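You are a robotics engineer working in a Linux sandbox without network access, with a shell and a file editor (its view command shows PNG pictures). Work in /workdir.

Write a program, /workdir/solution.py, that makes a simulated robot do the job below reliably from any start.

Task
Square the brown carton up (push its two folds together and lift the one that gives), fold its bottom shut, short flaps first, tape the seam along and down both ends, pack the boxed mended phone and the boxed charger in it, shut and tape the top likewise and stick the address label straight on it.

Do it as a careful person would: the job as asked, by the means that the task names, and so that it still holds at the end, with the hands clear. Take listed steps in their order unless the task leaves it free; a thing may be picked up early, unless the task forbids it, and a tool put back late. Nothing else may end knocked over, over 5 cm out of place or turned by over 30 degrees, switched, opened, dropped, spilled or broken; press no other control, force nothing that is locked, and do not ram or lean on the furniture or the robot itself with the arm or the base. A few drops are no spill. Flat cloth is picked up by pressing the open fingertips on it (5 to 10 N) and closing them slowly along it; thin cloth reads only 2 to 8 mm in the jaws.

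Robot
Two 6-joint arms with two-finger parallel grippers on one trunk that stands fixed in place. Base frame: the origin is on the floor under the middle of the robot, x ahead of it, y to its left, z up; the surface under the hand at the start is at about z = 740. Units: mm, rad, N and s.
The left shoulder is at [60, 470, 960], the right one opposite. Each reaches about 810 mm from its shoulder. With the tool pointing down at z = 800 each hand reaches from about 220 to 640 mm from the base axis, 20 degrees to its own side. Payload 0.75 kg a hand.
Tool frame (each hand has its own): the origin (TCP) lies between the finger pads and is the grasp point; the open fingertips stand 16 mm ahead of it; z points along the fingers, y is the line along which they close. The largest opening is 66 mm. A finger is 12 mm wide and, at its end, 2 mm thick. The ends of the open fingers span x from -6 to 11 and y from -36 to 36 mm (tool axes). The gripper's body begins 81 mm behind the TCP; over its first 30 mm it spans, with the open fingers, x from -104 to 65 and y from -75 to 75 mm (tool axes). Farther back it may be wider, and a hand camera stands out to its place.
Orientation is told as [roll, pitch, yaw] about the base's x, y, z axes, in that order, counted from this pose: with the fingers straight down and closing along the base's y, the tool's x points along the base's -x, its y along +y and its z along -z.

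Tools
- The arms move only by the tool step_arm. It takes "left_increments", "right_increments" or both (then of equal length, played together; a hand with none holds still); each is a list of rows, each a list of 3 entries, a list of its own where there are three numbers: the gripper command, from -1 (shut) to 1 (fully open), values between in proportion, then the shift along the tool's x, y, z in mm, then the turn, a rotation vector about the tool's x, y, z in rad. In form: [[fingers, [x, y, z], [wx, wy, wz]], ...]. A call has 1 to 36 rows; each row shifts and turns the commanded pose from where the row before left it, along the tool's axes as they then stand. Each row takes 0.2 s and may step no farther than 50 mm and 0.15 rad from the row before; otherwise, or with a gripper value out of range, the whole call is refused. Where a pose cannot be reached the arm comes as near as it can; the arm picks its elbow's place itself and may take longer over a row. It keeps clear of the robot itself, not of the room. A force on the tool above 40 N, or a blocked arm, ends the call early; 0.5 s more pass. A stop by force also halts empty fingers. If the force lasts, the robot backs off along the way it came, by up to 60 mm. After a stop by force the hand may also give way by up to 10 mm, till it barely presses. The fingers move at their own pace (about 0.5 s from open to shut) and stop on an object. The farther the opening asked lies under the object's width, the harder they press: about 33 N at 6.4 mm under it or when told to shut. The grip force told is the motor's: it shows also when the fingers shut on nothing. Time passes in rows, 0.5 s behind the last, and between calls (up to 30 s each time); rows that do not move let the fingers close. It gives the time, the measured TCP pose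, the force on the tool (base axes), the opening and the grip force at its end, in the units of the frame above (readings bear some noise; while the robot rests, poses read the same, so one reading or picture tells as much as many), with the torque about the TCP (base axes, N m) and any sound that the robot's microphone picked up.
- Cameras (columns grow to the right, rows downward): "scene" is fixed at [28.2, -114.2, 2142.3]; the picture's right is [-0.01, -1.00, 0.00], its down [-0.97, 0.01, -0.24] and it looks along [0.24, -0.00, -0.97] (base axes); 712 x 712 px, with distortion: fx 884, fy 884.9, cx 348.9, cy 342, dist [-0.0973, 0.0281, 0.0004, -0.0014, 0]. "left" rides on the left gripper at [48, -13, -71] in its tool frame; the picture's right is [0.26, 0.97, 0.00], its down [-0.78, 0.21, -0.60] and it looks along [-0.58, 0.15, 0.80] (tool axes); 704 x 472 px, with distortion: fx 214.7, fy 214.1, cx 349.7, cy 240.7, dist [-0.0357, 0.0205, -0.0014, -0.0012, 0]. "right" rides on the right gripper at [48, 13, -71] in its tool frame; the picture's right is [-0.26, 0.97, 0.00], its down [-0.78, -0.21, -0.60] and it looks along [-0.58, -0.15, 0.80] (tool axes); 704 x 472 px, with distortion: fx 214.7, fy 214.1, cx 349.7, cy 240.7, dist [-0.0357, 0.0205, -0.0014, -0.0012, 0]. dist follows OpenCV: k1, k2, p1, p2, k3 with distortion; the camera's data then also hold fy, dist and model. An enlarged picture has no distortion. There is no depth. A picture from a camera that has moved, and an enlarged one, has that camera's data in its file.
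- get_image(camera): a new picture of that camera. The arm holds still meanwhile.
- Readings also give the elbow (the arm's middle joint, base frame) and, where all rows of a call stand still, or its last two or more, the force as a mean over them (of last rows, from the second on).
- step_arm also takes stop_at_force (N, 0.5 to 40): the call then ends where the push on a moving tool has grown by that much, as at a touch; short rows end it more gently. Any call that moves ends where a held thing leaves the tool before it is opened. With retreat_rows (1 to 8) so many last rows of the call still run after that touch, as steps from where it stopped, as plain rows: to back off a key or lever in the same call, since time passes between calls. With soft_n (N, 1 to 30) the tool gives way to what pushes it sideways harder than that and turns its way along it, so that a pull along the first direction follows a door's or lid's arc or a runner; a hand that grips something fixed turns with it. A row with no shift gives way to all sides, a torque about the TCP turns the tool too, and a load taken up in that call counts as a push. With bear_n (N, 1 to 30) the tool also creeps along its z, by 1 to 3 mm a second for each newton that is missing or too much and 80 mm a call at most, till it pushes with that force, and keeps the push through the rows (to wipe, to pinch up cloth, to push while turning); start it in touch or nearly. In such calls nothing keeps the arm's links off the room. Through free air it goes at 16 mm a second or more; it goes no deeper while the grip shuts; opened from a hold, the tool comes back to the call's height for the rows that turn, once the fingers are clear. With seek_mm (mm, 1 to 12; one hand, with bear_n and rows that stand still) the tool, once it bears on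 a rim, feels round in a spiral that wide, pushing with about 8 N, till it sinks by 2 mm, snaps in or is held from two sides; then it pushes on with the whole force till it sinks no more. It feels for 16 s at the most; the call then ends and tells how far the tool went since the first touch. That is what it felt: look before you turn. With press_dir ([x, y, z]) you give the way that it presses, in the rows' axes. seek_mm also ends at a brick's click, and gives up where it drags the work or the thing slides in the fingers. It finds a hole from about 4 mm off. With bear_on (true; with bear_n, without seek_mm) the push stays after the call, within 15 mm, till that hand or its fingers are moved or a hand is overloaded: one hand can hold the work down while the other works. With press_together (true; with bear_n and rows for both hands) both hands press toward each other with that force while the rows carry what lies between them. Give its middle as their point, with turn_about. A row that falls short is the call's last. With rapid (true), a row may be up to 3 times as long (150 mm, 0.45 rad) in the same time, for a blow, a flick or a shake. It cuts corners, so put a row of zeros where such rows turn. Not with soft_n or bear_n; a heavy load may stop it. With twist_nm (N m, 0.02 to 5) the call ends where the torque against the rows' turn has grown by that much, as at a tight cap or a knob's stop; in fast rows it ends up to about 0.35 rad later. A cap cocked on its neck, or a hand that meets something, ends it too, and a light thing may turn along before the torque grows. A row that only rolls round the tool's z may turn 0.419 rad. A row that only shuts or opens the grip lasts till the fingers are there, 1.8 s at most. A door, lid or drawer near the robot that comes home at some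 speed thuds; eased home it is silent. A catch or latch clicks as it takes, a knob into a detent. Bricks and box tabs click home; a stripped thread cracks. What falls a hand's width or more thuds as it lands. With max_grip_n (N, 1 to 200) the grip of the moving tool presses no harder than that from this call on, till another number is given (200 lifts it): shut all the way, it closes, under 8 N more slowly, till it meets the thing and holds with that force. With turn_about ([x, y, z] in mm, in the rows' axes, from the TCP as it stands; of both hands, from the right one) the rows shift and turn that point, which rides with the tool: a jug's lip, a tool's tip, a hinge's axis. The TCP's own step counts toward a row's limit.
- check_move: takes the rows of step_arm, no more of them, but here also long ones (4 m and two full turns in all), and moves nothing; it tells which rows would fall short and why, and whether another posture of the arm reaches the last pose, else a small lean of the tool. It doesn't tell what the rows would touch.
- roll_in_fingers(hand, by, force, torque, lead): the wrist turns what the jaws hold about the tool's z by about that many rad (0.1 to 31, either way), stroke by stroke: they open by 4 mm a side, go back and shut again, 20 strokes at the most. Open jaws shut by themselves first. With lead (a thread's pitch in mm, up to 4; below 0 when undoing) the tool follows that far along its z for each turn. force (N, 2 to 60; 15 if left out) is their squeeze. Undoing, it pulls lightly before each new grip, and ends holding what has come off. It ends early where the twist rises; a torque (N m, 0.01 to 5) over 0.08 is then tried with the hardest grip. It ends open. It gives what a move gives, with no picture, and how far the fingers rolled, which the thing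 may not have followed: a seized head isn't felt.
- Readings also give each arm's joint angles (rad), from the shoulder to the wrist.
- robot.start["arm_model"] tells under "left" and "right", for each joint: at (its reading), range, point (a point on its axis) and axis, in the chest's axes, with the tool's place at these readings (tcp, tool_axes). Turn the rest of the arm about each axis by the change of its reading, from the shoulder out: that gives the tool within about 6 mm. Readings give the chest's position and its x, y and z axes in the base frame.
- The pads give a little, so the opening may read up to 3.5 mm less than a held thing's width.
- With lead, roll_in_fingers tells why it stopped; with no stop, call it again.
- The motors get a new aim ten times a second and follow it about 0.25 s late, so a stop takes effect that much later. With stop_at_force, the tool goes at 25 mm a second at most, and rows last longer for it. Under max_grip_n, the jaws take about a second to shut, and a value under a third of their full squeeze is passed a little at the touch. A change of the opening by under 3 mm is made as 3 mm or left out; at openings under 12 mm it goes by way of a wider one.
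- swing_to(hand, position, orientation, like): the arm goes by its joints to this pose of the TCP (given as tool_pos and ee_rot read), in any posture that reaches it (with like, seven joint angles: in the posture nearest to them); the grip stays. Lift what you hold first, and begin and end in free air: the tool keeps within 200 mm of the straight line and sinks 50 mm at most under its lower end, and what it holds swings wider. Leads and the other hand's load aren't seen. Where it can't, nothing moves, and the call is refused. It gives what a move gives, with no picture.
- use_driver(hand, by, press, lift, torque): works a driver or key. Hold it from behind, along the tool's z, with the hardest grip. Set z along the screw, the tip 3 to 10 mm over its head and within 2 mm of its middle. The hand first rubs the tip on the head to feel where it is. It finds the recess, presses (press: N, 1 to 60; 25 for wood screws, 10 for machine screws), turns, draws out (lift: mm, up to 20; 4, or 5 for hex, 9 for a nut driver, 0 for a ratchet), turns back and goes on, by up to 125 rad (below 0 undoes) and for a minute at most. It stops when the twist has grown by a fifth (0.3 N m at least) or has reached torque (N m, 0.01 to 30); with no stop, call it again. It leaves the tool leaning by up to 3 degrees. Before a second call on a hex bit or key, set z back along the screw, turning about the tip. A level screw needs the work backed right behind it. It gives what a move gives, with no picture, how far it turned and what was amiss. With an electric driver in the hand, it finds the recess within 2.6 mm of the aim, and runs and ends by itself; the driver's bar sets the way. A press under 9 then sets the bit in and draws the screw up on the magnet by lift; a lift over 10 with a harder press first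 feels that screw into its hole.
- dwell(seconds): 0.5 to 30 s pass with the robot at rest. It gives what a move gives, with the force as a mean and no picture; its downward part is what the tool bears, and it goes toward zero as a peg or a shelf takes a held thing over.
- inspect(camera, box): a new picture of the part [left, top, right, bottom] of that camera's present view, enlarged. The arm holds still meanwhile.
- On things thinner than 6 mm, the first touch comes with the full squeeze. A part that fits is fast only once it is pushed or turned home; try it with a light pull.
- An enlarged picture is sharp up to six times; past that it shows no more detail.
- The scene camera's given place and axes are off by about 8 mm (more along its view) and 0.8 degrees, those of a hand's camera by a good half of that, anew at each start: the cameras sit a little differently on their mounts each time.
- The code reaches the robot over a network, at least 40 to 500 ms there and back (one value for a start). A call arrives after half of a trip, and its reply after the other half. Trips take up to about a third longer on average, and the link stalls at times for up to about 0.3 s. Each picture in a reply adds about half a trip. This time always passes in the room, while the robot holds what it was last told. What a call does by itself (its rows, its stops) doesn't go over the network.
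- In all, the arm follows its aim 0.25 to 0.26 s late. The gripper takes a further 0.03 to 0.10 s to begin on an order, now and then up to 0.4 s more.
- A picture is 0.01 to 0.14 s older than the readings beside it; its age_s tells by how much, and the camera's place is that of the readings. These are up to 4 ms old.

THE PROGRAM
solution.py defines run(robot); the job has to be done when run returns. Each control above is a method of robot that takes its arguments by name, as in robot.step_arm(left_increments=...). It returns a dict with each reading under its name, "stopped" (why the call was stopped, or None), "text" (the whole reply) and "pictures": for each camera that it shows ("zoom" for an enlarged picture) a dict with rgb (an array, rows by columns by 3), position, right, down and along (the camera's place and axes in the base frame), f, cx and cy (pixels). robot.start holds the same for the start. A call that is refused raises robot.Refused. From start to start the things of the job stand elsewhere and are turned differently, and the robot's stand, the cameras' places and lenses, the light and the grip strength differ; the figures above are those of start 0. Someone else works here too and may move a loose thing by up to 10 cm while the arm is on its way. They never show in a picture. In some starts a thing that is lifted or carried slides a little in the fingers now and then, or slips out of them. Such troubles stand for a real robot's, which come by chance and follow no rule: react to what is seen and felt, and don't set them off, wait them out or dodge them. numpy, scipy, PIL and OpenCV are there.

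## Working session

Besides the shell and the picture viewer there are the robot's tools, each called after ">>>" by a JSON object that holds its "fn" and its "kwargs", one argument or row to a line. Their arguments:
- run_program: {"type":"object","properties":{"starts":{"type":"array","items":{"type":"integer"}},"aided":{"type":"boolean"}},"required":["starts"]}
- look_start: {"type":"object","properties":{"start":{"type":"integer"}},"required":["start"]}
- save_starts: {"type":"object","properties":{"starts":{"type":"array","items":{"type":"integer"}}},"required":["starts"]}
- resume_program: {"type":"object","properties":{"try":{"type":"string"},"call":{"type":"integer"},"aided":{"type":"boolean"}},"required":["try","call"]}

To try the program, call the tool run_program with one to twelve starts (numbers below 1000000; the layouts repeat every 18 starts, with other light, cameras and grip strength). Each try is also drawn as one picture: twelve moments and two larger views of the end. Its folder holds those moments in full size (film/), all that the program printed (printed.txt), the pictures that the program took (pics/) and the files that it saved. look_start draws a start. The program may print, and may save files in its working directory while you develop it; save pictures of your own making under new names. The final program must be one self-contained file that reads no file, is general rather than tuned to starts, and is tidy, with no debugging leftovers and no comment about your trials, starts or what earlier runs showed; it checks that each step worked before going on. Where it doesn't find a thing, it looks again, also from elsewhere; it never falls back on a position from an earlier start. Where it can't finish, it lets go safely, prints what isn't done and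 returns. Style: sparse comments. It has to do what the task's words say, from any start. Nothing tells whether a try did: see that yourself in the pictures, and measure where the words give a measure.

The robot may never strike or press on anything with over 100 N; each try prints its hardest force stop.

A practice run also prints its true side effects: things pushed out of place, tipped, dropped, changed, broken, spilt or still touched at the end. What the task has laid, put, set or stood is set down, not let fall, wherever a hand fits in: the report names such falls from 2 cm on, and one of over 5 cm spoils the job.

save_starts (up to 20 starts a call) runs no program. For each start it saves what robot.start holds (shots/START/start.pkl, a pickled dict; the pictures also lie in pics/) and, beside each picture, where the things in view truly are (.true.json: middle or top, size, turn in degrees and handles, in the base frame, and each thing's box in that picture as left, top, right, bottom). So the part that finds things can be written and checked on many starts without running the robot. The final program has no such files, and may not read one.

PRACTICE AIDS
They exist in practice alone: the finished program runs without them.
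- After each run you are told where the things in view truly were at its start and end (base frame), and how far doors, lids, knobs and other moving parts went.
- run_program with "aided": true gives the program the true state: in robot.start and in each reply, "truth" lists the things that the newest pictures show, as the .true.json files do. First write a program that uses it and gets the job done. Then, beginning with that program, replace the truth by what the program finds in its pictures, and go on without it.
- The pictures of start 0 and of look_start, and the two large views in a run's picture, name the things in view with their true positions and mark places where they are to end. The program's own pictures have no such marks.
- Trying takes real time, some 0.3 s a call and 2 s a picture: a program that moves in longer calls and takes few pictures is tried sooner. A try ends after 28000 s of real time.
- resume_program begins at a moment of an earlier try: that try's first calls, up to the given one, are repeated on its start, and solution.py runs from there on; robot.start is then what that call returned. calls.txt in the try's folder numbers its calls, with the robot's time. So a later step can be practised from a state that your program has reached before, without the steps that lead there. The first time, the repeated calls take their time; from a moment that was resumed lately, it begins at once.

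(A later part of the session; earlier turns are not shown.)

```bash
cd /workdir && sed -n 1,245p src/g_job.py
```

```text
# --------------------------------------------------------------------- job

TRIES = 4


class Job:
    """The steps. Each one looks first and checks last, so that it can be tried again."""

    def __init__(self, robot):
        self.rig = Rig(robot)
        self.left, self.right = self.rig.arm.values()
        self.sight = Sight(self.rig)
        self.held_gun = self.held_item = self.held_label = self.grasp = self.sealed = None
        self.charger_end = 1

    def steps(self):
        return [('find the things', self.survey),
                ('make room', self.clear_away),
                ('square the carton up', self.square_up),
                ('stand it bottom up', self.stand_up),
                ('fold the short bottom flaps', lambda: self.fold_shorts(self.spots.stood)),
                ('turn it for taping', lambda: self.swivel('right', 0, self.spots.bottom, 90)),
                ('fold the long bottom flaps', lambda: self.fold_longs(self.spots.bottom)),
                ('tape the bottom', lambda: self.tape(self.spots.bottom)),
                ('put the tape gun back', lambda: self.restore_gun(self.at_home)),
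                ('turn it over', self.turn_over),
                ('spread the top flaps', self.spread),
                ('turn it for packing', lambda: self.swivel('left', 1, self.spots.pack.facing(90), 90)),
                ('pack the charger', lambda: self.pack('charger')),
                ('pack the phone', lambda: self.pack('phone')),
                ('fold the short top flaps', lambda: self.fold_shorts(self.spots.pack)),
                ('turn it for taping', lambda: self.swivel('left', 1, self.spots.top, -90)),
                ('fold the long top flaps', lambda: self.fold_longs(self.spots.top)),
                ('tape the top', lambda: self.tape(self.spots.top)),
                ('stick the label on', self.label),
                ('put the tape gun back', lambda: self.restore_gun(self.at_home))]

    def attempt(self, step):
        for tries_left in range(TRIES)[::-1]:
            try:
                return step()
            except Failed as reason:
                print('Trying again:' if tries_left else 'Giving up:', reason)
                self.withdraw()
                if not tries_left:
                    raise

    def withdraw(self):
        """Backs off, puts down what is held and parks the arms."""
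        for side, arm in self.rig.arm.items():
            if np.allclose(arm.q_aim, PARK[side]):
                continue
            with suppress(Failed):
                if arm.load is not None and arm.gap < 10 and not self.held_label:
                    self.released(side)
                if arm.load is None and arm.gap > 2 and arm.aim.grip == -1:
                    self.rig.fingers(side, min(1.0, (arm.gap + 25) / 33 - 1))
                self.rig.go(side, moved(arm.aim, -arm.aim.R[:, 2] * 30 * (arm.load is None) + Z * 10), moved(arm.aim, Z * 80), step=12)
        for _ in range(2):
            with suppress(Failed):
                if self.held_gun:
                    self.rig.park('left')
                    self.return_gun()
                if self.held_item:
                    self.set_down(self.places[self.held_item[0]])
                return self.rig.park()

    def released(self, side):
        self.rig.arm[side].empty()
        if side == 'right':
            self.held_gun = None
        else:
            self.held_item = self.held_label = None

    def note(self, carton):
        self.carton, self.rig.hull = carton, carton.hull()
        return carton

    def look(self, **expected):
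        """The carton as it is seen with both arms out of the way."""
        self.note(self.carton._replace(**expected))
        self.rig.park()
        return self.note(self.sight.carton(self.carton))

    def survey(self):
        layout = self.sight.survey()
        self.planner = Planner(self.rig, layout)
        self.spots, self.places = self.planner.arrange()
        self.rig.boxes = self.planner.boxes
        self.rig.boxes.update(layout.items)
        self.gun, self.gun_home, self.feeder = layout.gun, layout.gun, layout.label
        self.note(layout.flat)

    # ------------------------------------------------------------ the items

    def find(self, name):
        self.rig.park()
        self.rig.boxes[name] = self.sight.item(name, self.rig.boxes[name])
        return self.rig.boxes[name]

    def pick(self, name, item, around, hover=70, lift=30):
        rig = self.rig
        rig.boxes[name] = item
        self.grasp = self.planner.grasp(name, item, around, ALL_GRASPS)[0]
        at, held = item_grasp(item, *self.grasp)
        rig.enter('left', [moved(at, Z * hover), at])
        self.sight.confirm(name, 'left')
        rig.go('left', at, step=12)
        if abs(rig.fingers('left', -1.0, 25) - 2 * item.half[1]) > 6:
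            raise Failed(f'the {name} was not gripped')
        self.held_item, self.left.load = (name, held), box_balls(held, item.half)
        rig.go('left', moved(self.left.aim, Z * lift), step=10)
        self.check_grip()

    def check_grip(self):
        if self.left.gap < 20:
            name = self.held_item[0]
            self.released('left')
            raise Failed(f'the {name} slipped out')

    def measure_item(self):
        self.check_grip()
        name, held = self.held_item
        half = self.rig.boxes[name].half
        held = self.sight.held_item(held, half)
        self.held_item, self.left.load = (name, held), box_balls(held, half)
        return held

    def set_down(self, place):
        rig, (name, held) = self.rig, self.held_item
        way_round = self.planner.grasp(name, place, [rig.hull], [(k, self.grasp[1], 0) for k in (0, 180)])[0][0]
        half = rig.boxes[name].half
        centre, axes, _ = rig.boxes[name] = Box(vec(*place.centre[:2], TABLE + half[2]), place.R @ turn(Z, way_round), half)
        rig.enter('left', [item_pose(centre + Z * height, axes, held) for height in (45, 0)])
        held = self.measure_item()
        rig.go('left', item_pose(centre + Z * 15, axes, held), item_pose(centre, axes, held), step=8)
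        rig.fingers('left', 1.0)
        self.released('left')
        rig.go('left', moved(self.left.aim, Z * 70))

    def clear_away(self):
        """Sets aside the items that lie where the work is done."""
        for name in ('phone', 'charger'):
            item, place = self.find(name), self.places[name]
            if norm(item.centre - place.centre) < 15:
                continue
            if any(gaps_to([self.rig.boxes[other]], outline(place, 10))[0] < 15 for other in ITEMS if other != name):
                place = self.places[name] = self.planner.parking(name, item, self.spots.pack)
            if place is not item:
                self.pick(name, item, [self.rig.hull])
                self.set_down(place)
                if norm(self.find(name).centre - place.centre) > 15:
                    raise Failed(f'the {name} is not where it was put')

    def lower_in(self, carton, middle, along, fall, tilt):
        """Lowers the held item between the flaps, and takes it to its place above the floor."""
        rig, aside = self.rig, 1
        height = FLOOR + rig.boxes[self.held_item[0]].half[2] - carton.level

        def pose(along, up, tilt=0):
            return item_pose(carton.at(along, aside, height + up), turn(carton.v, -tilt) @ turn(Z, carton.az + 90), self.held_item[1])

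        rig.enter('left', [pose(middle, 190), pose(along, fall, tilt)])
        self.measure_item()
        rig.go('left', pose(middle, 185), step=12)
        for _ in range(3):
            rig.go('left', pose(middle, 120), step=12)
            self.measure_item()
            rig.go('left', pose(middle, 112), pose(middle, 76), step=10)
            slope = (self.left.R @ self.measure_item().R)[2, 0]
            if abs(slope) < 0.1:
                break
            aside -= 4 * np.sign(slope)  # the higher end has caught on the rim
        else:
            rig.go('left', pose(middle, 185), step=12)
            raise Failed('the item catches on the rim')
        rig.go('left', pose(middle, fall + 12), pose(along, fall, tilt), step=10)
        way_out = pose(along, fall + 25, tilt), pose(middle, 150), pose(middle, 185)
        rig.fingers('left', 0.85)
        self.released('left')
        rig.go('left', *way_out, step=12)

    def misfit(self, name, item, carton):
        """Whether the item is not in the carton, or lies where the phone has to go."""
        if item is None or name == 'phone':
            return item is None
        self.charger_end = np.sign((item.centre - carton.at(0)) @ carton.u)
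        return (self.charger_end * (outline(item)[:, :3] - carton.at(0)) @ carton.u).min() < 3

    def pack(self, name):
        rig, carton = self.rig, self.settle(self.spots.pack, 35)
        item = self.sight.inside(name, carton)
        if self.misfit(name, item, carton):
            if item:
                self.pick(name, item, standing_shape(carton).boxes, 170, 170)
            else:
                self.pick(name, self.find(name), [rig.hull])
            if self.grasp[1] > 12:
                self.set_down(self.places[name])
                raise Failed(f'the {name} had to be fetched nearer first')
            middle = -18 * self.charger_end
            self.lower_in(carton, *((middle, middle, 2, 0) if name == 'phone' else (-18, 38, 12, 6)))
            carton = self.look()
            if self.misfit(name, self.sight.inside(name, carton), carton):
                raise Failed(f'the {name} is not in its place in the carton')
        rig.boxes.pop(name, None)

    # ----------------------------------------------------------- the carton

    def slide(self, flat, goal):
        rig, grasp = self.rig, self.planner.drag_grasp(flat, goal)[0]
        way = [drag_poses(flat.towards(goal, t), grasp, 0, 7) for t in np.linspace(0, 1, 4)]
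        hover = 40 + 2 * flat.hull().half[2]
        rig.enter_both([drag_poses(flat, grasp, hover)] + way)
        self.sight.confirm('carton')
        self.note(goal)
        rig.both(drag_poses(flat, grasp, 8), way[0], step=15)
        rig.both(*way, step=10)
        rig.both(drag_poses(goal, grasp), drag_poses(goal, grasp, hover), step=15)

    def settle(self, spot, tolerance):
        """The carton as it is seen, after it has been brought to its spot if it was off it."""
        for _ in range(3):
            carton = self.note(self.look().facing(spot.az))
            if carton.off(spot) < tolerance or isinstance(carton, Lying) and carton.angle > 50:
                return carton
            if isinstance(carton, Lying):
                self.slide(carton, spot)
            else:
                self.carry(next(shifting_way(carton, spot)), carton.towards(spot, 1))
            tolerance += 6
        raise Failed('the carton could not be brought to its place')

    def feel_heights(self, poses):
        """Rests both hands on known levels, and puts the arms' heights right by them."""
        rig = self.rig
        for _ in range(3):
            rig.both([moved(pose, Z * 25) for pose in poses], [moved(pose, Z * 8) for pose in poses])
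            rig.both([Pose(pose.p - Z * 5, pose.R, pose.grip, -Z * 3) for pose in poses], step=3)
            errors = [(pose.p - arm.p + (pose.R - arm.R) @ vec(0, -33 * (pose.grip > 0), TIP))[2]
                      for pose, arm in zip(poses, rig.arm.values())]
            rig.both([moved(pose, Z * 20) for pose in poses])
            for arm, error in zip(rig.arm.values(), errors):
```

```bash
cd /workdir && sed -n 288,623p src/g_job.py
```

```text
        rig.go('right', moved(self.right.aim, Z * 60))

    def square_up(self):
        flat = self.settle(self.spots.flat, 12)
        if flat.angle < 84:
            self.raise_walls(flat)
            self.lean_walls(flat, 100, 131)
        if not 84 <= self.look(angle=90).angle < 102:
            raise Failed('the carton is not square')

    def carry(self, way, outcome):
        rig = self.rig
        rig.enter_both(way)
        self.sight.confirm('carton')
        self.note(outcome)
        rig.both(*way[1:3], step=20)
        rig.both(way[3], step=5)
        rig.both(*way[4:-3], step=15, twist=0.08)
        rig.both(*way[-3:-1], step=5)
        rig.both(way[-1], step=12)

    def stand_up(self):
        tube = self.look()
        if isinstance(tube, Lying):
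            self.carry(next(standing_way(tube, self.spots.stood)), self.spots.stood)
        if not isinstance(self.look(), Standing):
            raise Failed('the carton does not stand')

    def start_flaps(self, carton, poses, angles, light=False):
        """Bends in each open flap while the other hand backs the wall, or the flap above it if the carton would tip."""
        def pair(k, angle, off, back):
            backing = (max(angles[1 - k], 20 * k) + 8, 18) if light else (0, -12)
            return [poses(carton, angle, 46, off)[i] if i == k else poses(carton, *backing, back)[i] for i in (0, 1)]

        for k, start in enumerate(angles):
            if start < 20:
                self.rig.both(pair(k, start, 30, 40), pair(k, start, 14, 10), step=20)
                self.rig.both(*[pair(k, angle, 0, 0) for angle in np.linspace(start, 55, 6)], step=6)
                self.rig.both(pair(k, 20, 15, 15), pair(k, 0, 40, 45), step=15)

    def fold_shorts(self, spot):
        rig, carton = self.rig, self.settle(spot, 35)
        rig.enter_both([short_poses(carton, 0, 60, 35), short_poses(carton, 90), short_poses(carton, 170)])
        self.sight.confirm('carton')
        self.start_flaps(carton, short_poses, carton.shorts)
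        rig.both(short_poses(carton, 0, 40, 15))
        rig.both(*[short_poses(carton, angle) for angle in np.linspace(0, 175, 17)], step=12)
        rig.dwell(25)
        rig.both(*[short_poses(carton, angle) for angle in np.linspace(175, 70, 8)], short_poses(carton, 30, 120, 20), step=20)
        if min(self.look(shorts=(93, 93)).shorts) < 78:
            raise Failed('a short flap has sprung back')

    def swivel(self, side, flap, goal, by):
        rig = self.rig
        carton = self.note(self.look().facing(goal.az - by / 2))
        if carton.off(goal) > 15:
            mount = self.planner.swivel_mount(side, carton, goal, flap)[0]

            def pose(t, height, grip=-1.0, along=0):
                return swivel_pose(carton, goal, flap, mount, t, height, grip, along)[0]

            way = [pose(t, 1) for t in np.linspace(0, 1, 8)]
            rig.enter(side, [pose(0, 60, 0.0)] + way)
            self.sight.confirm('carton')
            rig.go(side, pose(0, 0, 0.0))
            if rig.fingers(side, -1.0, 20 if 'phone' in rig.boxes else 200) < 1:
                raise Failed('the flap was not gripped')
            self.note(carton.towards(goal, 1))
            rig.go(side, *way, step=12, twist=0.08)
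            if side == 'right':  # the drag skews the untaped walls: go through their play and halfway back
                rig.go(side, pose(1, 1, along=16), step=4)
                rig.go(side, pose(1, 1, along=9), step=2)
            rig.fingers(side, 0.0)
            rig.go(side, moved(rig.arm[side].aim, -rig.arm[side].aim.R[:, 2] * 60))
            if self.look().off(goal) > 20:
                raise Failed('the carton did not follow the hand')

    def fold_longs(self, spot):
        rig, carton = self.rig, self.settle(spot, 35)
        rig.enter_both([long_poses(carton, min(carton.longs), 55, 45), long_poses(carton, 0, -12), long_poses(carton, 90)])
        self.sight.confirm('carton')
        self.start_flaps(carton, long_poses, carton.longs[::-1], carton.level == RIM_ON_FLAPS)
        rig.both(long_poses(carton, 10, 46, 15))
        rig.both(*[long_poses(carton, angle) for angle in np.linspace(10, 100, 10)], step=8)
        rig.dwell(20)
        rig.both(*[long_poses(carton, angle) for angle in (80, 60, 40)], long_poses(carton, 30, 90, 40), step=15)
        if min(self.look(longs=(53, 53)).longs) < 36:
            raise Failed('a long flap did not fold')

    def turn_over(self):
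        if self.look().level == RIM_ON_FLAPS:
            carton = self.settle(self.spots.taped, 25)
            self.carry(next(flipping_way(carton, self.spots.flipped)), self.spots.flipped)
        if self.look().level != RIM_UPRIGHT:
            raise Failed('the carton is not upright')

    def spread(self):
        rig, carton = self.rig, self.settle(self.spots.flipped, 35)
        way = [splay_poses(carton, *k) for k in SPLAYING]
        rig.enter_both(way)
        self.sight.confirm('carton')
        rig.both(*way[1:3], step=12)
        rig.both(*way[3:7], step=8)
        rig.both(*way[7:], step=12)
        if max(self.look(longs=SPLAYED).longs) > -8:
            raise Failed('a long flap did not stay open')

    # ------------------------------------------------------------- the tape

    def find_gun(self):
        self.rig.park()
        self.gun = self.sight.gun(self.gun)
        self.rig.boxes.update(gun_boxes(self.gun))
        return self.gun

    def at_home(self, gun, _):
        return norm(gun.p + gun.R @ ROLL - self.gun_home.p - self.gun_home.R @ ROLL) < 35 and norm(rotvec(gun.R.T @ self.gun_home.R)) < 0.25

    def restore_gun(self, good):
        """Brings the gun towards its place, however it has come to lie, until it lies well enough."""
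        rig, planner = self.rig, self.planner
        for _ in range(5):
            gun = self.find_gun()
            if good(gun, rig.hull):
                return
            if abs(gun.R[2, 2]) < 0.5:
                self.nudge_gun(planner.tipping(gun, rig.hull), 0)
                continue
            way, cost = planner.homing(gun, rig.hull)
            if cost < 5 + planner.homing(self.gun_home, rig.hull)[1]:
                self.hang_gun(way)
            else:
                self.nudge_gun(planner.dragging(gun, rig.hull), 10)
        raise Failed('the tape gun could not be brought to its place')

    def nudge_gun(self, way, force):
        self.rig.enter('right', way)
        self.sight.confirm('gun', 'right')
        self.rig.go('right', way[1], *[pose._replace(push=-Z * force) for pose in way[2:-1]], *way[-2:], step=10)

    def hang_gun(self, way):
        rig = self.rig
        rig.enter('right', [moved(way[0], Z * 80)._replace(grip=0.7)] + way)
        self.sight.confirm('gun', 'right')
        rig.go('right', way[0], step=15)
        if abs(rig.fingers('right', -1.0, 18) - 22) > 5:
            raise Failed('the tape gun was not gripped')
        rig.go('right', *way[1:], step=12)
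        rig.fingers('right', 0.7)
        self.gun = self.gun_home
        rig.go('right', moved(self.right.aim, Z * 80))

    def take_gun(self):
        rig, way = self.rig, lift_way(self.gun)
        rig.enter('right', [moved(way[0], Z * 80)._replace(grip=1.0)] + way)
        self.sight.confirm('gun', 'right')
        rig.go('right', moved(way[0], Z * 25), way[0], step=15)
        if abs(rig.fingers('right', -1.0) - 22) > 5:
            raise Failed('the tape gun was not gripped')
        self.held_gun, self.right.load = SQUARE_HOLD, gun_balls()
        rig.go('right', *way[1:7], step=12)
        rig.go('right', *way[7:], step=15)
        self.right.weight = GUN_WEIGHT
        self.measure_gun()

    def measure_gun(self):
        if self.right.gap < 10:
            self.released('right')
            raise Failed('the tape gun slipped out')
        held = self.held_gun = self.sight.held_gun(self.held_gun)
        self.right.point, self.right.load = held.p + held.R @ ROLLER, gun_balls(held)

    def return_gun(self):
        rig = self.rig
        rig.boxes.update(gun_boxes(self.gun_home))
        rig.enter('right', lift_way(self.gun_home, self.held_gun)[::-1])
        self.measure_gun()
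        way = lift_way(self.gun_home, self.held_gun)[::-1]
        rig.go('right', *way[:4], step=15)
        self.right.weight = 2.5
        rig.go('right', *way[4:], step=12)
        self.measure_gun()
        rig.go('right', lift_way(self.gun_home, self.held_gun)[0], step=5, twist=0.05)
        rig.fingers('right', 1.0)
        self.released('right')
        self.gun = self.gun_home
        rig.go('right', moved(self.right.aim, Z * 90))

    def roll(self, *keys, push=ZERO, **options):
        self.rig.go('right', *[self.roller_pose(key, push) for key in keys], **options)

    def roller_pose(self, key, push):
        """Where the forearm would reach its stop, the gun is turned a little off the seam."""
        for yaw in range(9):
            pose = roller_pose(self.carton, self.held_gun, *key, push=push, yaw=yaw)
            if joint_margin(self.right.inverse(pose, self.right.q_aim)) > 0.04:
                break
        return pose

    def tape_wall(self, end, keys):
        """Rolls along an end wall. The gun gives in the fingers, so the hand wrings it until it presses hard enough."""
        press = -self.carton.u * end * 5
        self.roll((end * 134, *keys[0]), step=10)
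        self.measure_gun()
        self.roll((end * 134, *keys[0]), (end * 126, *keys[0]), step=5)
        self.rig.hears('rip')
        for wring in -end * np.arange(0, 28, 3):
            self.roll((end * 124, *keys[0], wring), push=press)
            if -end * self.right.torque @ self.carton.v > 0.92:
                break
        self.roll(*[(end * 124, *key, wring) for key in keys[1:]], push=press, step=4)
        if not self.rig.hears('rip'):
            raise Failed('no tape was laid on the end wall')
        return wring

    def tape_seam(self):
        rig, carton, up = self.rig, self.carton, 15.0
        self.roll((128, -7, 0), (128, 26, 0), (106, 26, 0), step=6, twist=0.07)
        self.measure_gun()
        for along in (106, 106, 82, 58, 34, 34, 10, -14, -38, -62, -86, -106):
            self.roll((along, up, np.interp(along, (-108, -10, 30, 106), (22, 12, 3, 0))), push=-Z * 7.5, step=6)
            up = np.clip(up + 0.8 * self.right.lag()[2], 0, 24)
            if along == 34 and self.left.aim.push[2] > -19:
                rig.go('left', hold_pose(carton, 25), hold_pose(carton, 20, aside=True), hold_pose(carton, 0, 20, True), step=10)
        self.roll((-108, up + 3, 22), (-122, up + 3, 45), (-133, 3, 62), step=5, twist=0.07)

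    def cut_tape(self, wring):
        self.rig.hears('snap')
        for tilt in (50, 46, 42, 38, 34, 30):
            self.roll((-124 - 0.4 * max(0, 40 - tilt), -49, tilt, wring), push=self.carton.u * 4)
            if self.rig.hears('snap'):
                break
        self.roll((-128, -49, tilt, wring / 2), (-142, -40, 40, wring / 2), (-150, 40, 40), step=10)

    def tape(self, spot):
        if self.sealed != spot:
            self.restore_gun(self.planner.liftable)
            self.lay_tape(self.settle(spot, 22))
            self.sealed = spot
            self.return_gun()
            self.rig.go('left', hold_pose(self.carton, 40, aside=True), step=10)
        if not self.sight.taped(self.look()):
            self.sealed = None
            raise Failed('the tape does not cover the seam')

    def lay_tape(self, carton):
        rig = self.rig
        rig.enter('left', [hold_pose(carton, 58), hold_pose(carton), hold_pose(carton, aside=True)])
        self.sight.confirm('carton')
        rig.go('left', hold_pose(carton, 40), hold_pose(carton, 0, 17), step=8)
        self.note(carton._replace(longs=SHUT))
        self.take_gun()
        rig.enter('right', [roller_pose(carton, self.held_gun, *k) for k in [(148, -25, 0)] + TAPING])
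        self.measure_gun()
        self.tape_wall(1, [(-51, 0), (-7, 0)])
        self.tape_seam()
        self.cut_tape(self.tape_wall(-1, [(-16, 63), (-30, 61), (-48, 56)]))

    # ------------------------------------------------------------ the label

    def take_label(self, skew):
        rig = self.rig
        label = self.feeder = self.sight.label(self.feeder)
        rig.boxes['feeder'] = feeder_box(label)
        if not self.label_waits():
            raise Failed('there is no label on the feeder')

        def pose(*k):
            return label_pose(label.p, label.R[:, 0], skew, *k)

        rig.enter('left', [pose(-30, 50, 30, 0.0), pose(-15, 0, 15), pose(15, 0, 15), pose(-20, 70, 15)])
        self.sight.confirm('label', 'left')
        rig.go('left', pose(-25, 10, 18), pose(-15, 0, 15), step=15)
        rig.go('left', pose(15, -0.5, 15), step=8)
        rig.fingers('left', -1.0, 20)
        self.held_label, self.left.load = True, vec((0, 0, TIP + 35, 80))
        rig.go('left', pose(12, 10, 15), pose(0, 30, 15), step=4)
        rig.go('left', pose(-20, 70, 15), step=8)
        rig.go('left', pose(-20, 130, 15))

    def label_waits(self):
        return self.sight.label_at(self.feeder.p, azimuth(self.feeder.R[:, 0])) is not None

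    def stick_label(self, carton):
        rig, skew = self.rig, self.planner.label_skew(carton)[0]
        if not self.held_label:
            self.take_label(skew)
        slid = ZERO

        def pose(depth, height, grip=None):
            return label_pose(carton.at(-slid[0], LABEL_ASIDE - slid[1], CARD), heading(carton.az - slid[2]), skew, depth, height, 24, grip)

        def dab(along):
            rig.go('right', dab_pose(carton, along, LABEL_ASIDE, 20), dab_pose(carton, along, LABEL_ASIDE, 4))
            rig.go('right', dab_pose(carton, along, LABEL_ASIDE, 0, 8), step=3)

        rig.enter('left', [pose(15, 115), pose(15, 5)])
        self.sight.confirm('carton')
        seen = self.sight.held_label(skew)
        if seen is not None:
            slid = seen - np.clip(seen, (-4, -4, -4), (6, 4, 2))
        elif self.label_waits():
            self.released('left')
            raise Failed('the label was not gripped')
        rig.go('left', pose(15, 80))
        rig.go('left', pose(15, 45), pose(15, 5), step=6)
        rig.enter('right', [dab_pose(carton, along, LABEL_ASIDE, 50) for along in (40, -40)])
        dab(40)
        rig.go('left', pose(15, 8, -0.6))
        self.released('left')
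        rig.dwell(1)
        rig.go('left', pose(-20, 16), step=5)
        rig.go('left', pose(-60, 70))
        for along in (0, -40):
            rig.go('right', moved(self.right.aim, Z * 20))
            dab(along)
        rig.go('right', moved(self.right.aim, Z * 60))

    def label(self):
        self.stick_label(self.settle(self.spots.top, 150 if self.held_label else 35))
        carton = self.look().facing(0)
        az = self.sight.label_at(carton.at(0, LABEL_ASIDE, CARD), carton.az)
        if az is None or abs(az - carton.az) > 6:
            raise Failed('the label is not on straight')


def run(robot):
    job = Job(robot)
    steps = job.steps()
    for k, (_, step) in enumerate(steps):
        try:
            job.attempt(step)
        except Failed:
            print('Not done:', '; '.join(what for what, _ in steps[k:]))
            return
    print('The carton is packed, taped and labelled.')
```

```bash
cd /workdir && cat src/f_sight.py
```

```text
# ------------------------------------------------------------------- sight

def carton_boxes(middle, u, v, angle, upper, lower):
    """Walls and flaps as slabs; the flaps' angles go -u, +u, -v, +v."""
    up, boxes = np.cross(u, v), []
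    w = u * cos_sin(angle)[0] + v * cos_sin(angle)[1]
    side = np.cross(w, up)
    walls = [(u * HALF_LONG * s, side * s, w, HALF_WIDE, CARD) for s in (-1, 1)] + [(w * HALF_WIDE * s, v * s, u, HALF_LONG, 0) for s in (-1, 1)]
    for (offset, out, along, half, drop), *angles in zip(walls, upper, lower):
        centre = middle + offset + out * CARD / 2
        boxes.append(Box(centre, np.array([along, out, up]).T, vec(half + 1.5, CARD / 2, HALF_HIGH - drop)))
        for end, (c, s) in zip((up, -up), map(cos_sin, angles)):
            d = end * c - out * s
            boxes.append(Box(centre + end * (HALF_HIGH - drop) + d * 38, np.array([along, out * c + end * s, d]).T,
                             vec(half - 3, CARD / 2, 38)))
    return boxes


def lying_shape(carton):
    c, s = np.multiply(cos_sin(carton.angle), HALF_WIDE)
    return Shape(carton_boxes(carton.at(c, 0, CARD + s), carton.u, Z, carton.angle, [0] * 4, [0] * 4))


def standing_shape(carton):
    tape = [Box(carton.at(0, 0, 3.2), turn(Z, carton.az), vec(HALF_LONG, 24, 0.6))] * (carton.longs == SHUT)
    return Shape(tape + carton_boxes(carton.at(0, 0, -HALF_HIGH), carton.u, carton.v, 90 - carton.skew,
                                     carton.shorts + carton.longs, [90 * (carton.level == RIM_UPRIGHT)] * 4))


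def rims(gun, *arcs):
    return np.vstack([arc(gun.p + gun.R @ (centre + Z * z), gun.R, *rest) for centre, z, *rest in arcs])


def drum_lines(gun, centre, radius, count):
    """The outline of a drum that lies on its round side, as seen from above."""
    n = gun.R[:, 2]
    rim = gun.p + gun.R @ centre + radius * np.array([lean(across(n), a) for a in np.linspace(90, 270, count)])
    return polyline(np.vstack([rim + n * 25, rim[::-1] - n * 25, rim[:1] + n * 25]))


def gun_shape(gun):
    if gun.R[2, 2] > 0.5:
        lines = [rims(gun, (ROLL, 25, 54.5, 24), (ROLL, 25, 38.4, 18), (ROLL, 25, 36.8, 18), (ROLL, 28, 14.5, 8), (ROLLER, 27, 12.5, 7))]
    elif gun.R[2, 2] < -0.5:
        lines = [polyline(gun.p + PLATE @ gun.R.T), rims(gun, (ROLL, -25, 54.5, 10, 20, 160))]
    else:
        lines = [drum_lines(gun, ROLL, 54.5, 8), drum_lines(gun, ROLLER, 12.5, 3)]
    return Shape([Box(gun.p + gun.R @ vec(65.7, 0.5, 0), gun.R, vec(64.5, 10.8, 16.5))], np.vstack(lines))


def held_gun_shape(gun):
    """What the camera of the hand that holds it makes out."""
    gun = gun._replace(p=gun.p + gun.R @ SEEN_AHEAD)
    return Shape([], np.vstack([rectangle(gun.p + gun.R @ vec(64, 0, 13.4), *(gun.R[:, :2] * (64, 11)).T),
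                                rims(gun, (ROLL, 24, 54.7, 12, 175, 365), (ROLL, 24, 37.8, 10, 175, 365),
                                     (ROLL, 28.6, 14.4, 5, 175, 365), (ROLLER, 25.6, 12.3, 4, -100, 100))]))


def rectangle(centre, along, aside):
    return polyline(centre + vec((1, 1), (1, -1), (-1, -1), (-1, 1), (1, 1)) @ [along, aside])


def label_lines(label):
    return rectangle(label.p, *(label.R[:, :2] * LABEL / 2).T)


def hanging_label_shape(arm, skew, along, aside, twist, droop, roll):
    up = arm.R[:, 1] * np.sign(arm.R[2, 1])
    d = turn(up, twist - skew) @ arm.R[:, 2]
    side = turn(d, roll) @ np.cross(up, d)
    spine = [arm.p + arm.R[:, 2] * TIP + d * (along - 15) + side * aside]
    for bend in (0, 0.45, 0.75, 0.92, 1):
        spine.append(spine[-1] + turn(side, droop * bend) @ d * LABEL[0] / 5)
    left, right = (spine + side * LABEL[1] * k for k in (0.5, -0.5))
    return Shape([], polyline(np.vstack([left, right[::-1], left[:1]])))


def feeder_shape(label):
    return Shape([], np.vstack([label_lines(label), rectangle(label.p + label.R @ vec(30, 0, -2), *(label.R[:, :2] * (54.5, 59.3)).T)[[0, 1, 3]]]))


def leaflet_shape(leaflet):
    return Shape([], rectangle(leaflet.p + leaflet.R[:, 2] * 152.5, leaflet.R[:, 1] * 211, leaflet.R[:, 2] * 152.5))


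# x holds a thing's x, y and azimuth and what else gives its shape; make turns these into the thing.
Model = namedtuple('Model', 'name make shape x spread level')


def carton_model(carton):
    if isinstance(carton, Lying):
        return Model('carton', Lying, lying_shape, carton, (6, 6, 2, 4), carton.hull().centre[2])

    def make(x, y, az, skew, *flaps):
        return Standing(x, y, az, carton.level, flaps[:2] or SHUT, flaps[2:] or SHUT, skew)
    loose = (carton.shorts + carton.longs) * (carton.longs != SHUT)
    return Model('carton', make, standing_shape, (*carton[:3], carton.skew, *loose), [6, 6, 2, 2] + [6] * len(loose), carton.level)


def item_models(name, guess, base):
    """The item on either of its long faces."""
    def model(half):
        return Model(name, lambda x, y, az: Box(vec(x, y, base + half[2]), turn(Z, az), half), lambda box: Shape([box]),
                     placing(*guess[:2]), (5, 5, 3), base + 2 * half[2])
    half = ITEMS[name] / 2
    return [model(half) for half in sorted([half, half[[0, 2, 1]]], key=lambda half: norm(half - guess.half))]


def gun_model(guess, Q, height, spot):
    level = TABLE + height + Q[2] @ (spot - ROLL)

    def make(x, y, az):
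        return Frame(vec(x, y, level) - turn(Z, az) @ Q @ spot, turn(Z, az) @ Q)
    return Model('gun', make, gun_shape, placing(guess.p + guess.R @ spot, guess.R), (5, 5, 2), level + 20)


def label_model(place, height, shape):
    return Model('label', lambda x, y, az: Frame(vec(x, y, height), turn(Z, az)), shape, place, (5, 5, 2), height)


def feeder_model(place):
    return label_model(place, TABLE + LABEL_HEIGHT, feeder_shape)


def leaflet_model(place):
    def make(x, y, az):
        return Frame(vec(x, y, TABLE), turn(Z, az) @ turn(Y, 29))
    return Model('leaflet', make, leaflet_shape, place, (6, 6, 2), TABLE + 60)


def placing(p, R):
    return (*p[:2], azimuth(R[:, 0]))


def fitted(model, picture, x=None, **options):
    return refine(picture, lambda *x: model.shape(model.make(*x)), model.x if x is None else x, model.spread, **options)


# A thing's tones less the table's, weighted like this, come to about FULL_COLOUR unless it glares.
COLOURS = {'phone': vec(0, -1.5, -1.5), 'charger': vec(0, -3, 3), 'gun': vec(0, 2, -2)}
OWN_BOXES = {'gun': GUN_BOXES, 'label': ('feeder',)}
SURE, LIKELY, FULL_COLOUR = 0.55, 0.36, 2.0
CORE = np.array(list(product(np.linspace(-0.9, 0.9, 12), (-0.6, 0, 0.6), (-0.6, 0, 0.6))))
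SEEN_AHEAD = vec(5.5, 0, 0)


class Sight:
    """Finds things in pictures, and sees how the work has come out."""

    def __init__(self, rig):
        self.rig, self.eyes = rig, Eyes(rig)
        self.table, self.found, self.doubted = {}, {}, {}
        self.last = self.near = None

    def edges(self, view, *names):
        """A view's edges, with the arms and all but the named things in the way."""
        skip = [box for name in names for box in OWN_BOXES.get(name, [name])]
        return Edges(view, [box for name, box in dict(self.rig.boxes, carton=self.rig.hull).items() if name not in skip],
                     np.vstack([arm.balls(arm.q) for arm in self.rig.arm.values()]))

    def close_up(self, model, x, whole=None):
        points = segments(model.shape(model.make(*x))).reshape(-1, 3)
        self.near = self.edges(self.eyes.zoom((points.min(0) + points.max(0)) / 2, 250, whole), model.name)
        return self.near

    def glance(self, camera, *names):
        picture = self.edges(self.eyes.picture(camera), *names)
        points = grid(vec(410, -130, TABLE), (110, 280), 10)
        if picture.sees(points).sum() > 100:
            self.table[camera] = np.median(picture.at(points[picture.sees(points)]), 0)
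        return picture

    def glances(self, model):
        """The scene camera's view, and then a hand's from above one place after another."""
        yield self.glance('scene', model.name)
        for x, y in [model.x[:2]] + [(400, y) for y in (250, 20, -230, -480)]:
            side, point = SIDES[int(y < 0)], vec(np.clip(x, 300, 600), y, TABLE)
            out = heading(azimuth(point - SHOULDER[side]))
            along = lean(out, np.interp(norm(point - SHOULDER[side]), (450, 750), (5, 35)))
            with suppress(Failed):
                self.rig.park(SIDES[side == 'left'])
                self.rig.enter(side, [Pose(point - along * 270, hand(along, across(out), out), 1.0)])
                yield self.glance(side, model.name)

    def colour(self, name, picture, points):
        """How strongly the thing's colour shows at each point."""
        table = self.table.get(picture.view.camera, self.table['scene'])
        return (picture.at(points) - table) @ COLOURS[name] * picture.sees(points)

    def fit(self, model, picture, x=None):
        """A model's fit; it counts for less where the thing's colour is weak."""
        fit = fitted(model, picture, x)
        if model.name not in COLOURS:
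            return fit
        box = model.shape(model.make(*fit.x)).boxes[0]
        points = box.centre + CORE * box.half @ box.R.T
        share = (self.colour(model.name, picture, points).sum() / FULL_COLOUR + 1) / (picture.sees(points).sum() + 1)
        return fit._replace(score=fit.score * np.clip(share, 0, 1) ** 0.5)

    def patches(self, model, picture, reach):
        """Sets of places within reach where the thing may be: around the peaks of its colour, if it has one."""
        points = grid(vec(*model.x[:2], model.level), reach)
        if model.name not in COLOURS:
            return [points.reshape(-1, 3)]
        colour, patches = cv2.blur(self.colour(model.name, picture, points), (5, 5)), []
        while colour.max() > 0.7 and len(patches) < 7:
            mask = cv2.dilate((colour > 0.65 * colour.max()).astype(np.uint8), np.ones((7, 7)))
            labels = cv2.connectedComponents(mask)[1]
            patch = labels == labels.flat[colour.argmax()]
            patches.append(points[patch])
            colour[patch] = 0
        return patches

    def likeliest(self, models, picture, patches, turns):
        """Models and their fits, the best first."""
        found = []
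        for model in models:
            def shape(*x):
                return model.shape(model.make(*x, *model.x[3:]))
            starts = [x for places in patches(model) for x in search(picture, shape, places, model.x[2] + turns)]
            found += [(model, self.fit(model, picture, (*x, *model.x[3:]))) for x in [model.x[:3]] + starts]
        return sorted(found, key=lambda k: -k[1].score)

    def find(self, models, reach, turns):
        """The thing as one of its models has it: where it is expected, or else wherever it is seen."""
        fit = self.fit(models[0], self.close_up(models[0], models[0].x))
        if fit.score > SURE:
            return self.keep(models[0], fit)
        for picture in self.glances(models[0]):
            found = self.likeliest(models, picture, lambda model: self.patches(model, picture, reach), turns)[:3]
            near = self.close_up(found[0][0], found[0][1].x, picture.view)
            model, fit = max([(model, self.fit(model, near, fit.x)) for model, fit in found], key=lambda k: k[1].score)
            if fit.score > LIKELY:
                return self.keep(model, fit)
        raise Failed(f'the {model.name} was not found')

    def keep(self, model, fit):
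        self.found[model.name] = model._replace(x=fit.x), fit.score
        return model.make(*fit.x)

    def survey(self):
        rig = self.rig
        self.eyes.calibrate()
        self.glance('scene')
        leaflet = self.find([leaflet_model((650, -200, 0))], (180, 220), np.arange(-12, 13, 2))
        rig.boxes['leaflet'] = Box(leaflet.p + leaflet.R @ vec(22, 0, 153), leaflet.R, vec(24, 212, 154))
        label = self.label(Frame(vec(550, 150, TABLE), np.eye(3)))
        rig.boxes['feeder'] = feeder_box(label)
        fixed = dict(rig.boxes)
        items = {name: self.item(name, Box(vec(400, 150, TABLE), np.eye(3), size / 2)) for name, size in ITEMS.items()}
        gun = self.gun(Frame(vec(250, -500, TABLE), np.eye(3)), GUN_RESTS[:1])
        rig.boxes.update(items, **gun_boxes(gun))
        flat = self.last = self.find([carton_model(Lying(400, -100, -90, 2))], (190, 220), np.arange(-39, 40, 3))
        rig.park()
        return Layout(flat, items, gun, label, fixed, *self.bare_table(items))

    def bare_table(self, items):
        """The table's front edge, and the points where it is not seen to be bare."""
        picture, points = self.glance('scene'), grid(vec(400, 100, TABLE), (300, 500))
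        tone = picture.at(points) - self.table['scene']
        taken = ~picture.sees(points) | (tone[..., 0] < -0.25) & (tone[..., 1] + tone[..., 2] < -0.25) | (tone[..., 0] < -0.8)
        taken &= ~hidden(points, picture.view.c, [box._replace(half=box.half + 5) for box in items.values()])
        taken = cv2.morphologyEx(taken.astype(np.uint8), cv2.MORPH_OPEN, np.ones((3, 3))) > 0
        kept = cv2.erode(taken.astype(np.uint8), np.ones((3, 3))) == 0
        kept[::3, ::3] = True
        clutter = points[taken & kept]
        return np.median(points[taken.argmin(0), 0, 0]), np.c_[clutter, np.zeros(len(clutter))]

    def carton(self, guess):
        """The carton, which is near the guess unless a step has left it as it was before."""
        lying = isinstance(self.last, Lying)
        states = [guess, self.last] + ([self.last._replace(angle=30)] if lying else [])
        carton = self.find([carton_model(state) for state in dict.fromkeys(states)], 130, np.arange(-88, 92, 4))
        model = carton_model(carton)
        best = fitted(model, self.near)
        hinges = [(0, 45, 93)] * 2 + [(-20, 0, 25, 53)] * 2
        for k, angles in [(3, range(2, 115, 16))] if isinstance(carton, Lying) else zip(range(4, len(best.x)), hinges):
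            for angle in angles:
                if abs(best.x[k] - angle) > 15:
                    other = fitted(model, self.near, np.r_[best.x[:k], angle, best.x[k + 1:]], rounds=((8, 1.5), (5, 0.9)))
                    best = other if other.score > best.score + 0.03 else best
        self.last = self.keep(model, best)
        return self.last

    def item(self, name, guess):
        return self.find(item_models(name, guess, TABLE), (350, 600), np.arange(0, 180, 6))

    def gun(self, guess, rests=GUN_RESTS):
        return self.find([gun_model(guess, *rest) for rest in rests], (500, 500), np.arange(0, 360, 3))

    def label(self, guess):
        return self.find([feeder_model(placing(*guess))], (200, 300), np.arange(-50, 51, 5))

    def confirm(self, name, *sides):
        """Fails if the thing is no longer seen where it was found, unless that doubt has just proved idle."""
        model, score = self.found[name]
        if norm(self.doubted.pop(name, np.inf) - model.x[:2]) < 5:
            return
        for camera in ('scene',) + sides:
            fit = self.fit(model, self.close_up(model, model.x) if camera == 'scene' else self.glance(camera, name))
            if fit.score > min(0.5, 0.8 * score) and norm(fit.x[:2] - model.x[:2]) < 7:
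                return
        self.doubted[name] = model.x[:2]
        raise Failed(f'the {name} may have been moved')

    def in_hand(self, side, held, shape, spread):
        """A held thing's frame in the tool's axes, as that hand's camera sees it."""
        arm, view = self.rig.arm[side], self.eyes.picture(side)
        coarse, fine = Edges(view.reduced(4)), Edges(view.reduced(2))

        def make(*x):
            R = from_rotvec(np.radians(x[3:]))
            return Frame(R @ held.p + x[:3], R @ held.R)

        def seen(*x):
            p, R = make(*x)
            return shape(Frame(arm.p + arm.R @ p, arm.R @ R))

        best = Fit(np.zeros(6), 0.2)
        for dx, dz, pitch in product((0, -12, 12), (0, 12), (0, -10, 10)):
            start = vec(dx, 0, dz, 0, pitch, 0)
            x = refine(coarse, seen, start, spread, rounds=((10, 1.5), (5, 0.8)), length=10).x
            fit = refine(fine, seen, x, spread, rounds=((6, 1.2), (4, 0.8)), length=7, guess=start)
            best = fit if fit.score > best.score + 0.03 else best
        return make(*best.x * (vec(*spread) > 2))

    def held_item(self, held, half):
        return self.in_hand('left', held, lambda item: Shape([Box(*item, half - 0.5)]), (6, 2, 6, 4, 5, 2))

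    def held_gun(self, held):
        return self.in_hand('right', held, held_gun_shape, (6, 2, 6, 1, 4, 5))

    def held_label(self, skew):
        """How far the label has slid along and aside in the left fingers, and has turned there."""
        arm = self.rig.arm['left']
        picture = Edges(self.eyes.zoom(arm.p + arm.R[:, 2] * 50, 170))
        fit = max([refine(picture, lambda *x: hanging_label_shape(arm, skew, *x), (along, aside, twist, 23, -1), (5, 5, 4, 4, 1.5))
                   for along, aside, twist in product((2, 12), (0, -10, 10), (-1, -11, 9))], key=lambda fit: fit.score)
        return fit.x[:3] if fit.score > 0.45 else None

    def inside(self, name, carton):
        """Where the item lies in the open carton, if it does."""
        picture = Edges(self.near.view, standing_shape(carton).boxes)
        points = grid(vec(carton.x, carton.y, FLOOR + ITEMS[name][2]), (105, 70), 4, turn(Z, carton.az))
        points = points[picture.sees(points)]
        tone = picture.at(points)
        points = points[(tone - np.median(tone, 0)) @ COLOURS[name] > 0.7]
        if len(points) * 16 < 0.3 * ITEMS[name][:2].prod():
            return None
        models = item_models(name, Box(points.mean(0), np.eye(3), ITEMS[name] / 2), FLOOR)
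        return self.keep(*self.likeliest(models, picture, lambda _: [points], np.arange(0, 180, 6))[0])

    def taped(self, carton):
        """Whether the seam differs in tone from the card beside it all along."""
        tone = self.near.at(grid(carton.at(0, 0, CARD), (100, 45), 5, turn(Z, carton.az)))[::4]
        return norm(np.median(tone[:, 6:13], 1) - np.median(tone[:, [0, 1, 2, -3, -2, -1]], 1)).min() > 0.06

    def label_at(self, centre, az):
        """The azimuth of a label that lies near there, if one does."""
        model = label_model((*centre[:2], az), centre[2], lambda label: Shape([], label_lines(label)))
        picture = self.close_up(model, model.x)
        starts = search(picture, lambda *x: model.shape(model.make(*x)), grid(centre, 30, 3).reshape(-1, 3), az + np.arange(-21, 22, 3))
        fit = max([fitted(model, picture, x) for x in [model.x] + starts], key=lambda fit: fit.score)
        return fit.x[2] if fit.score > 0.5 else None
```

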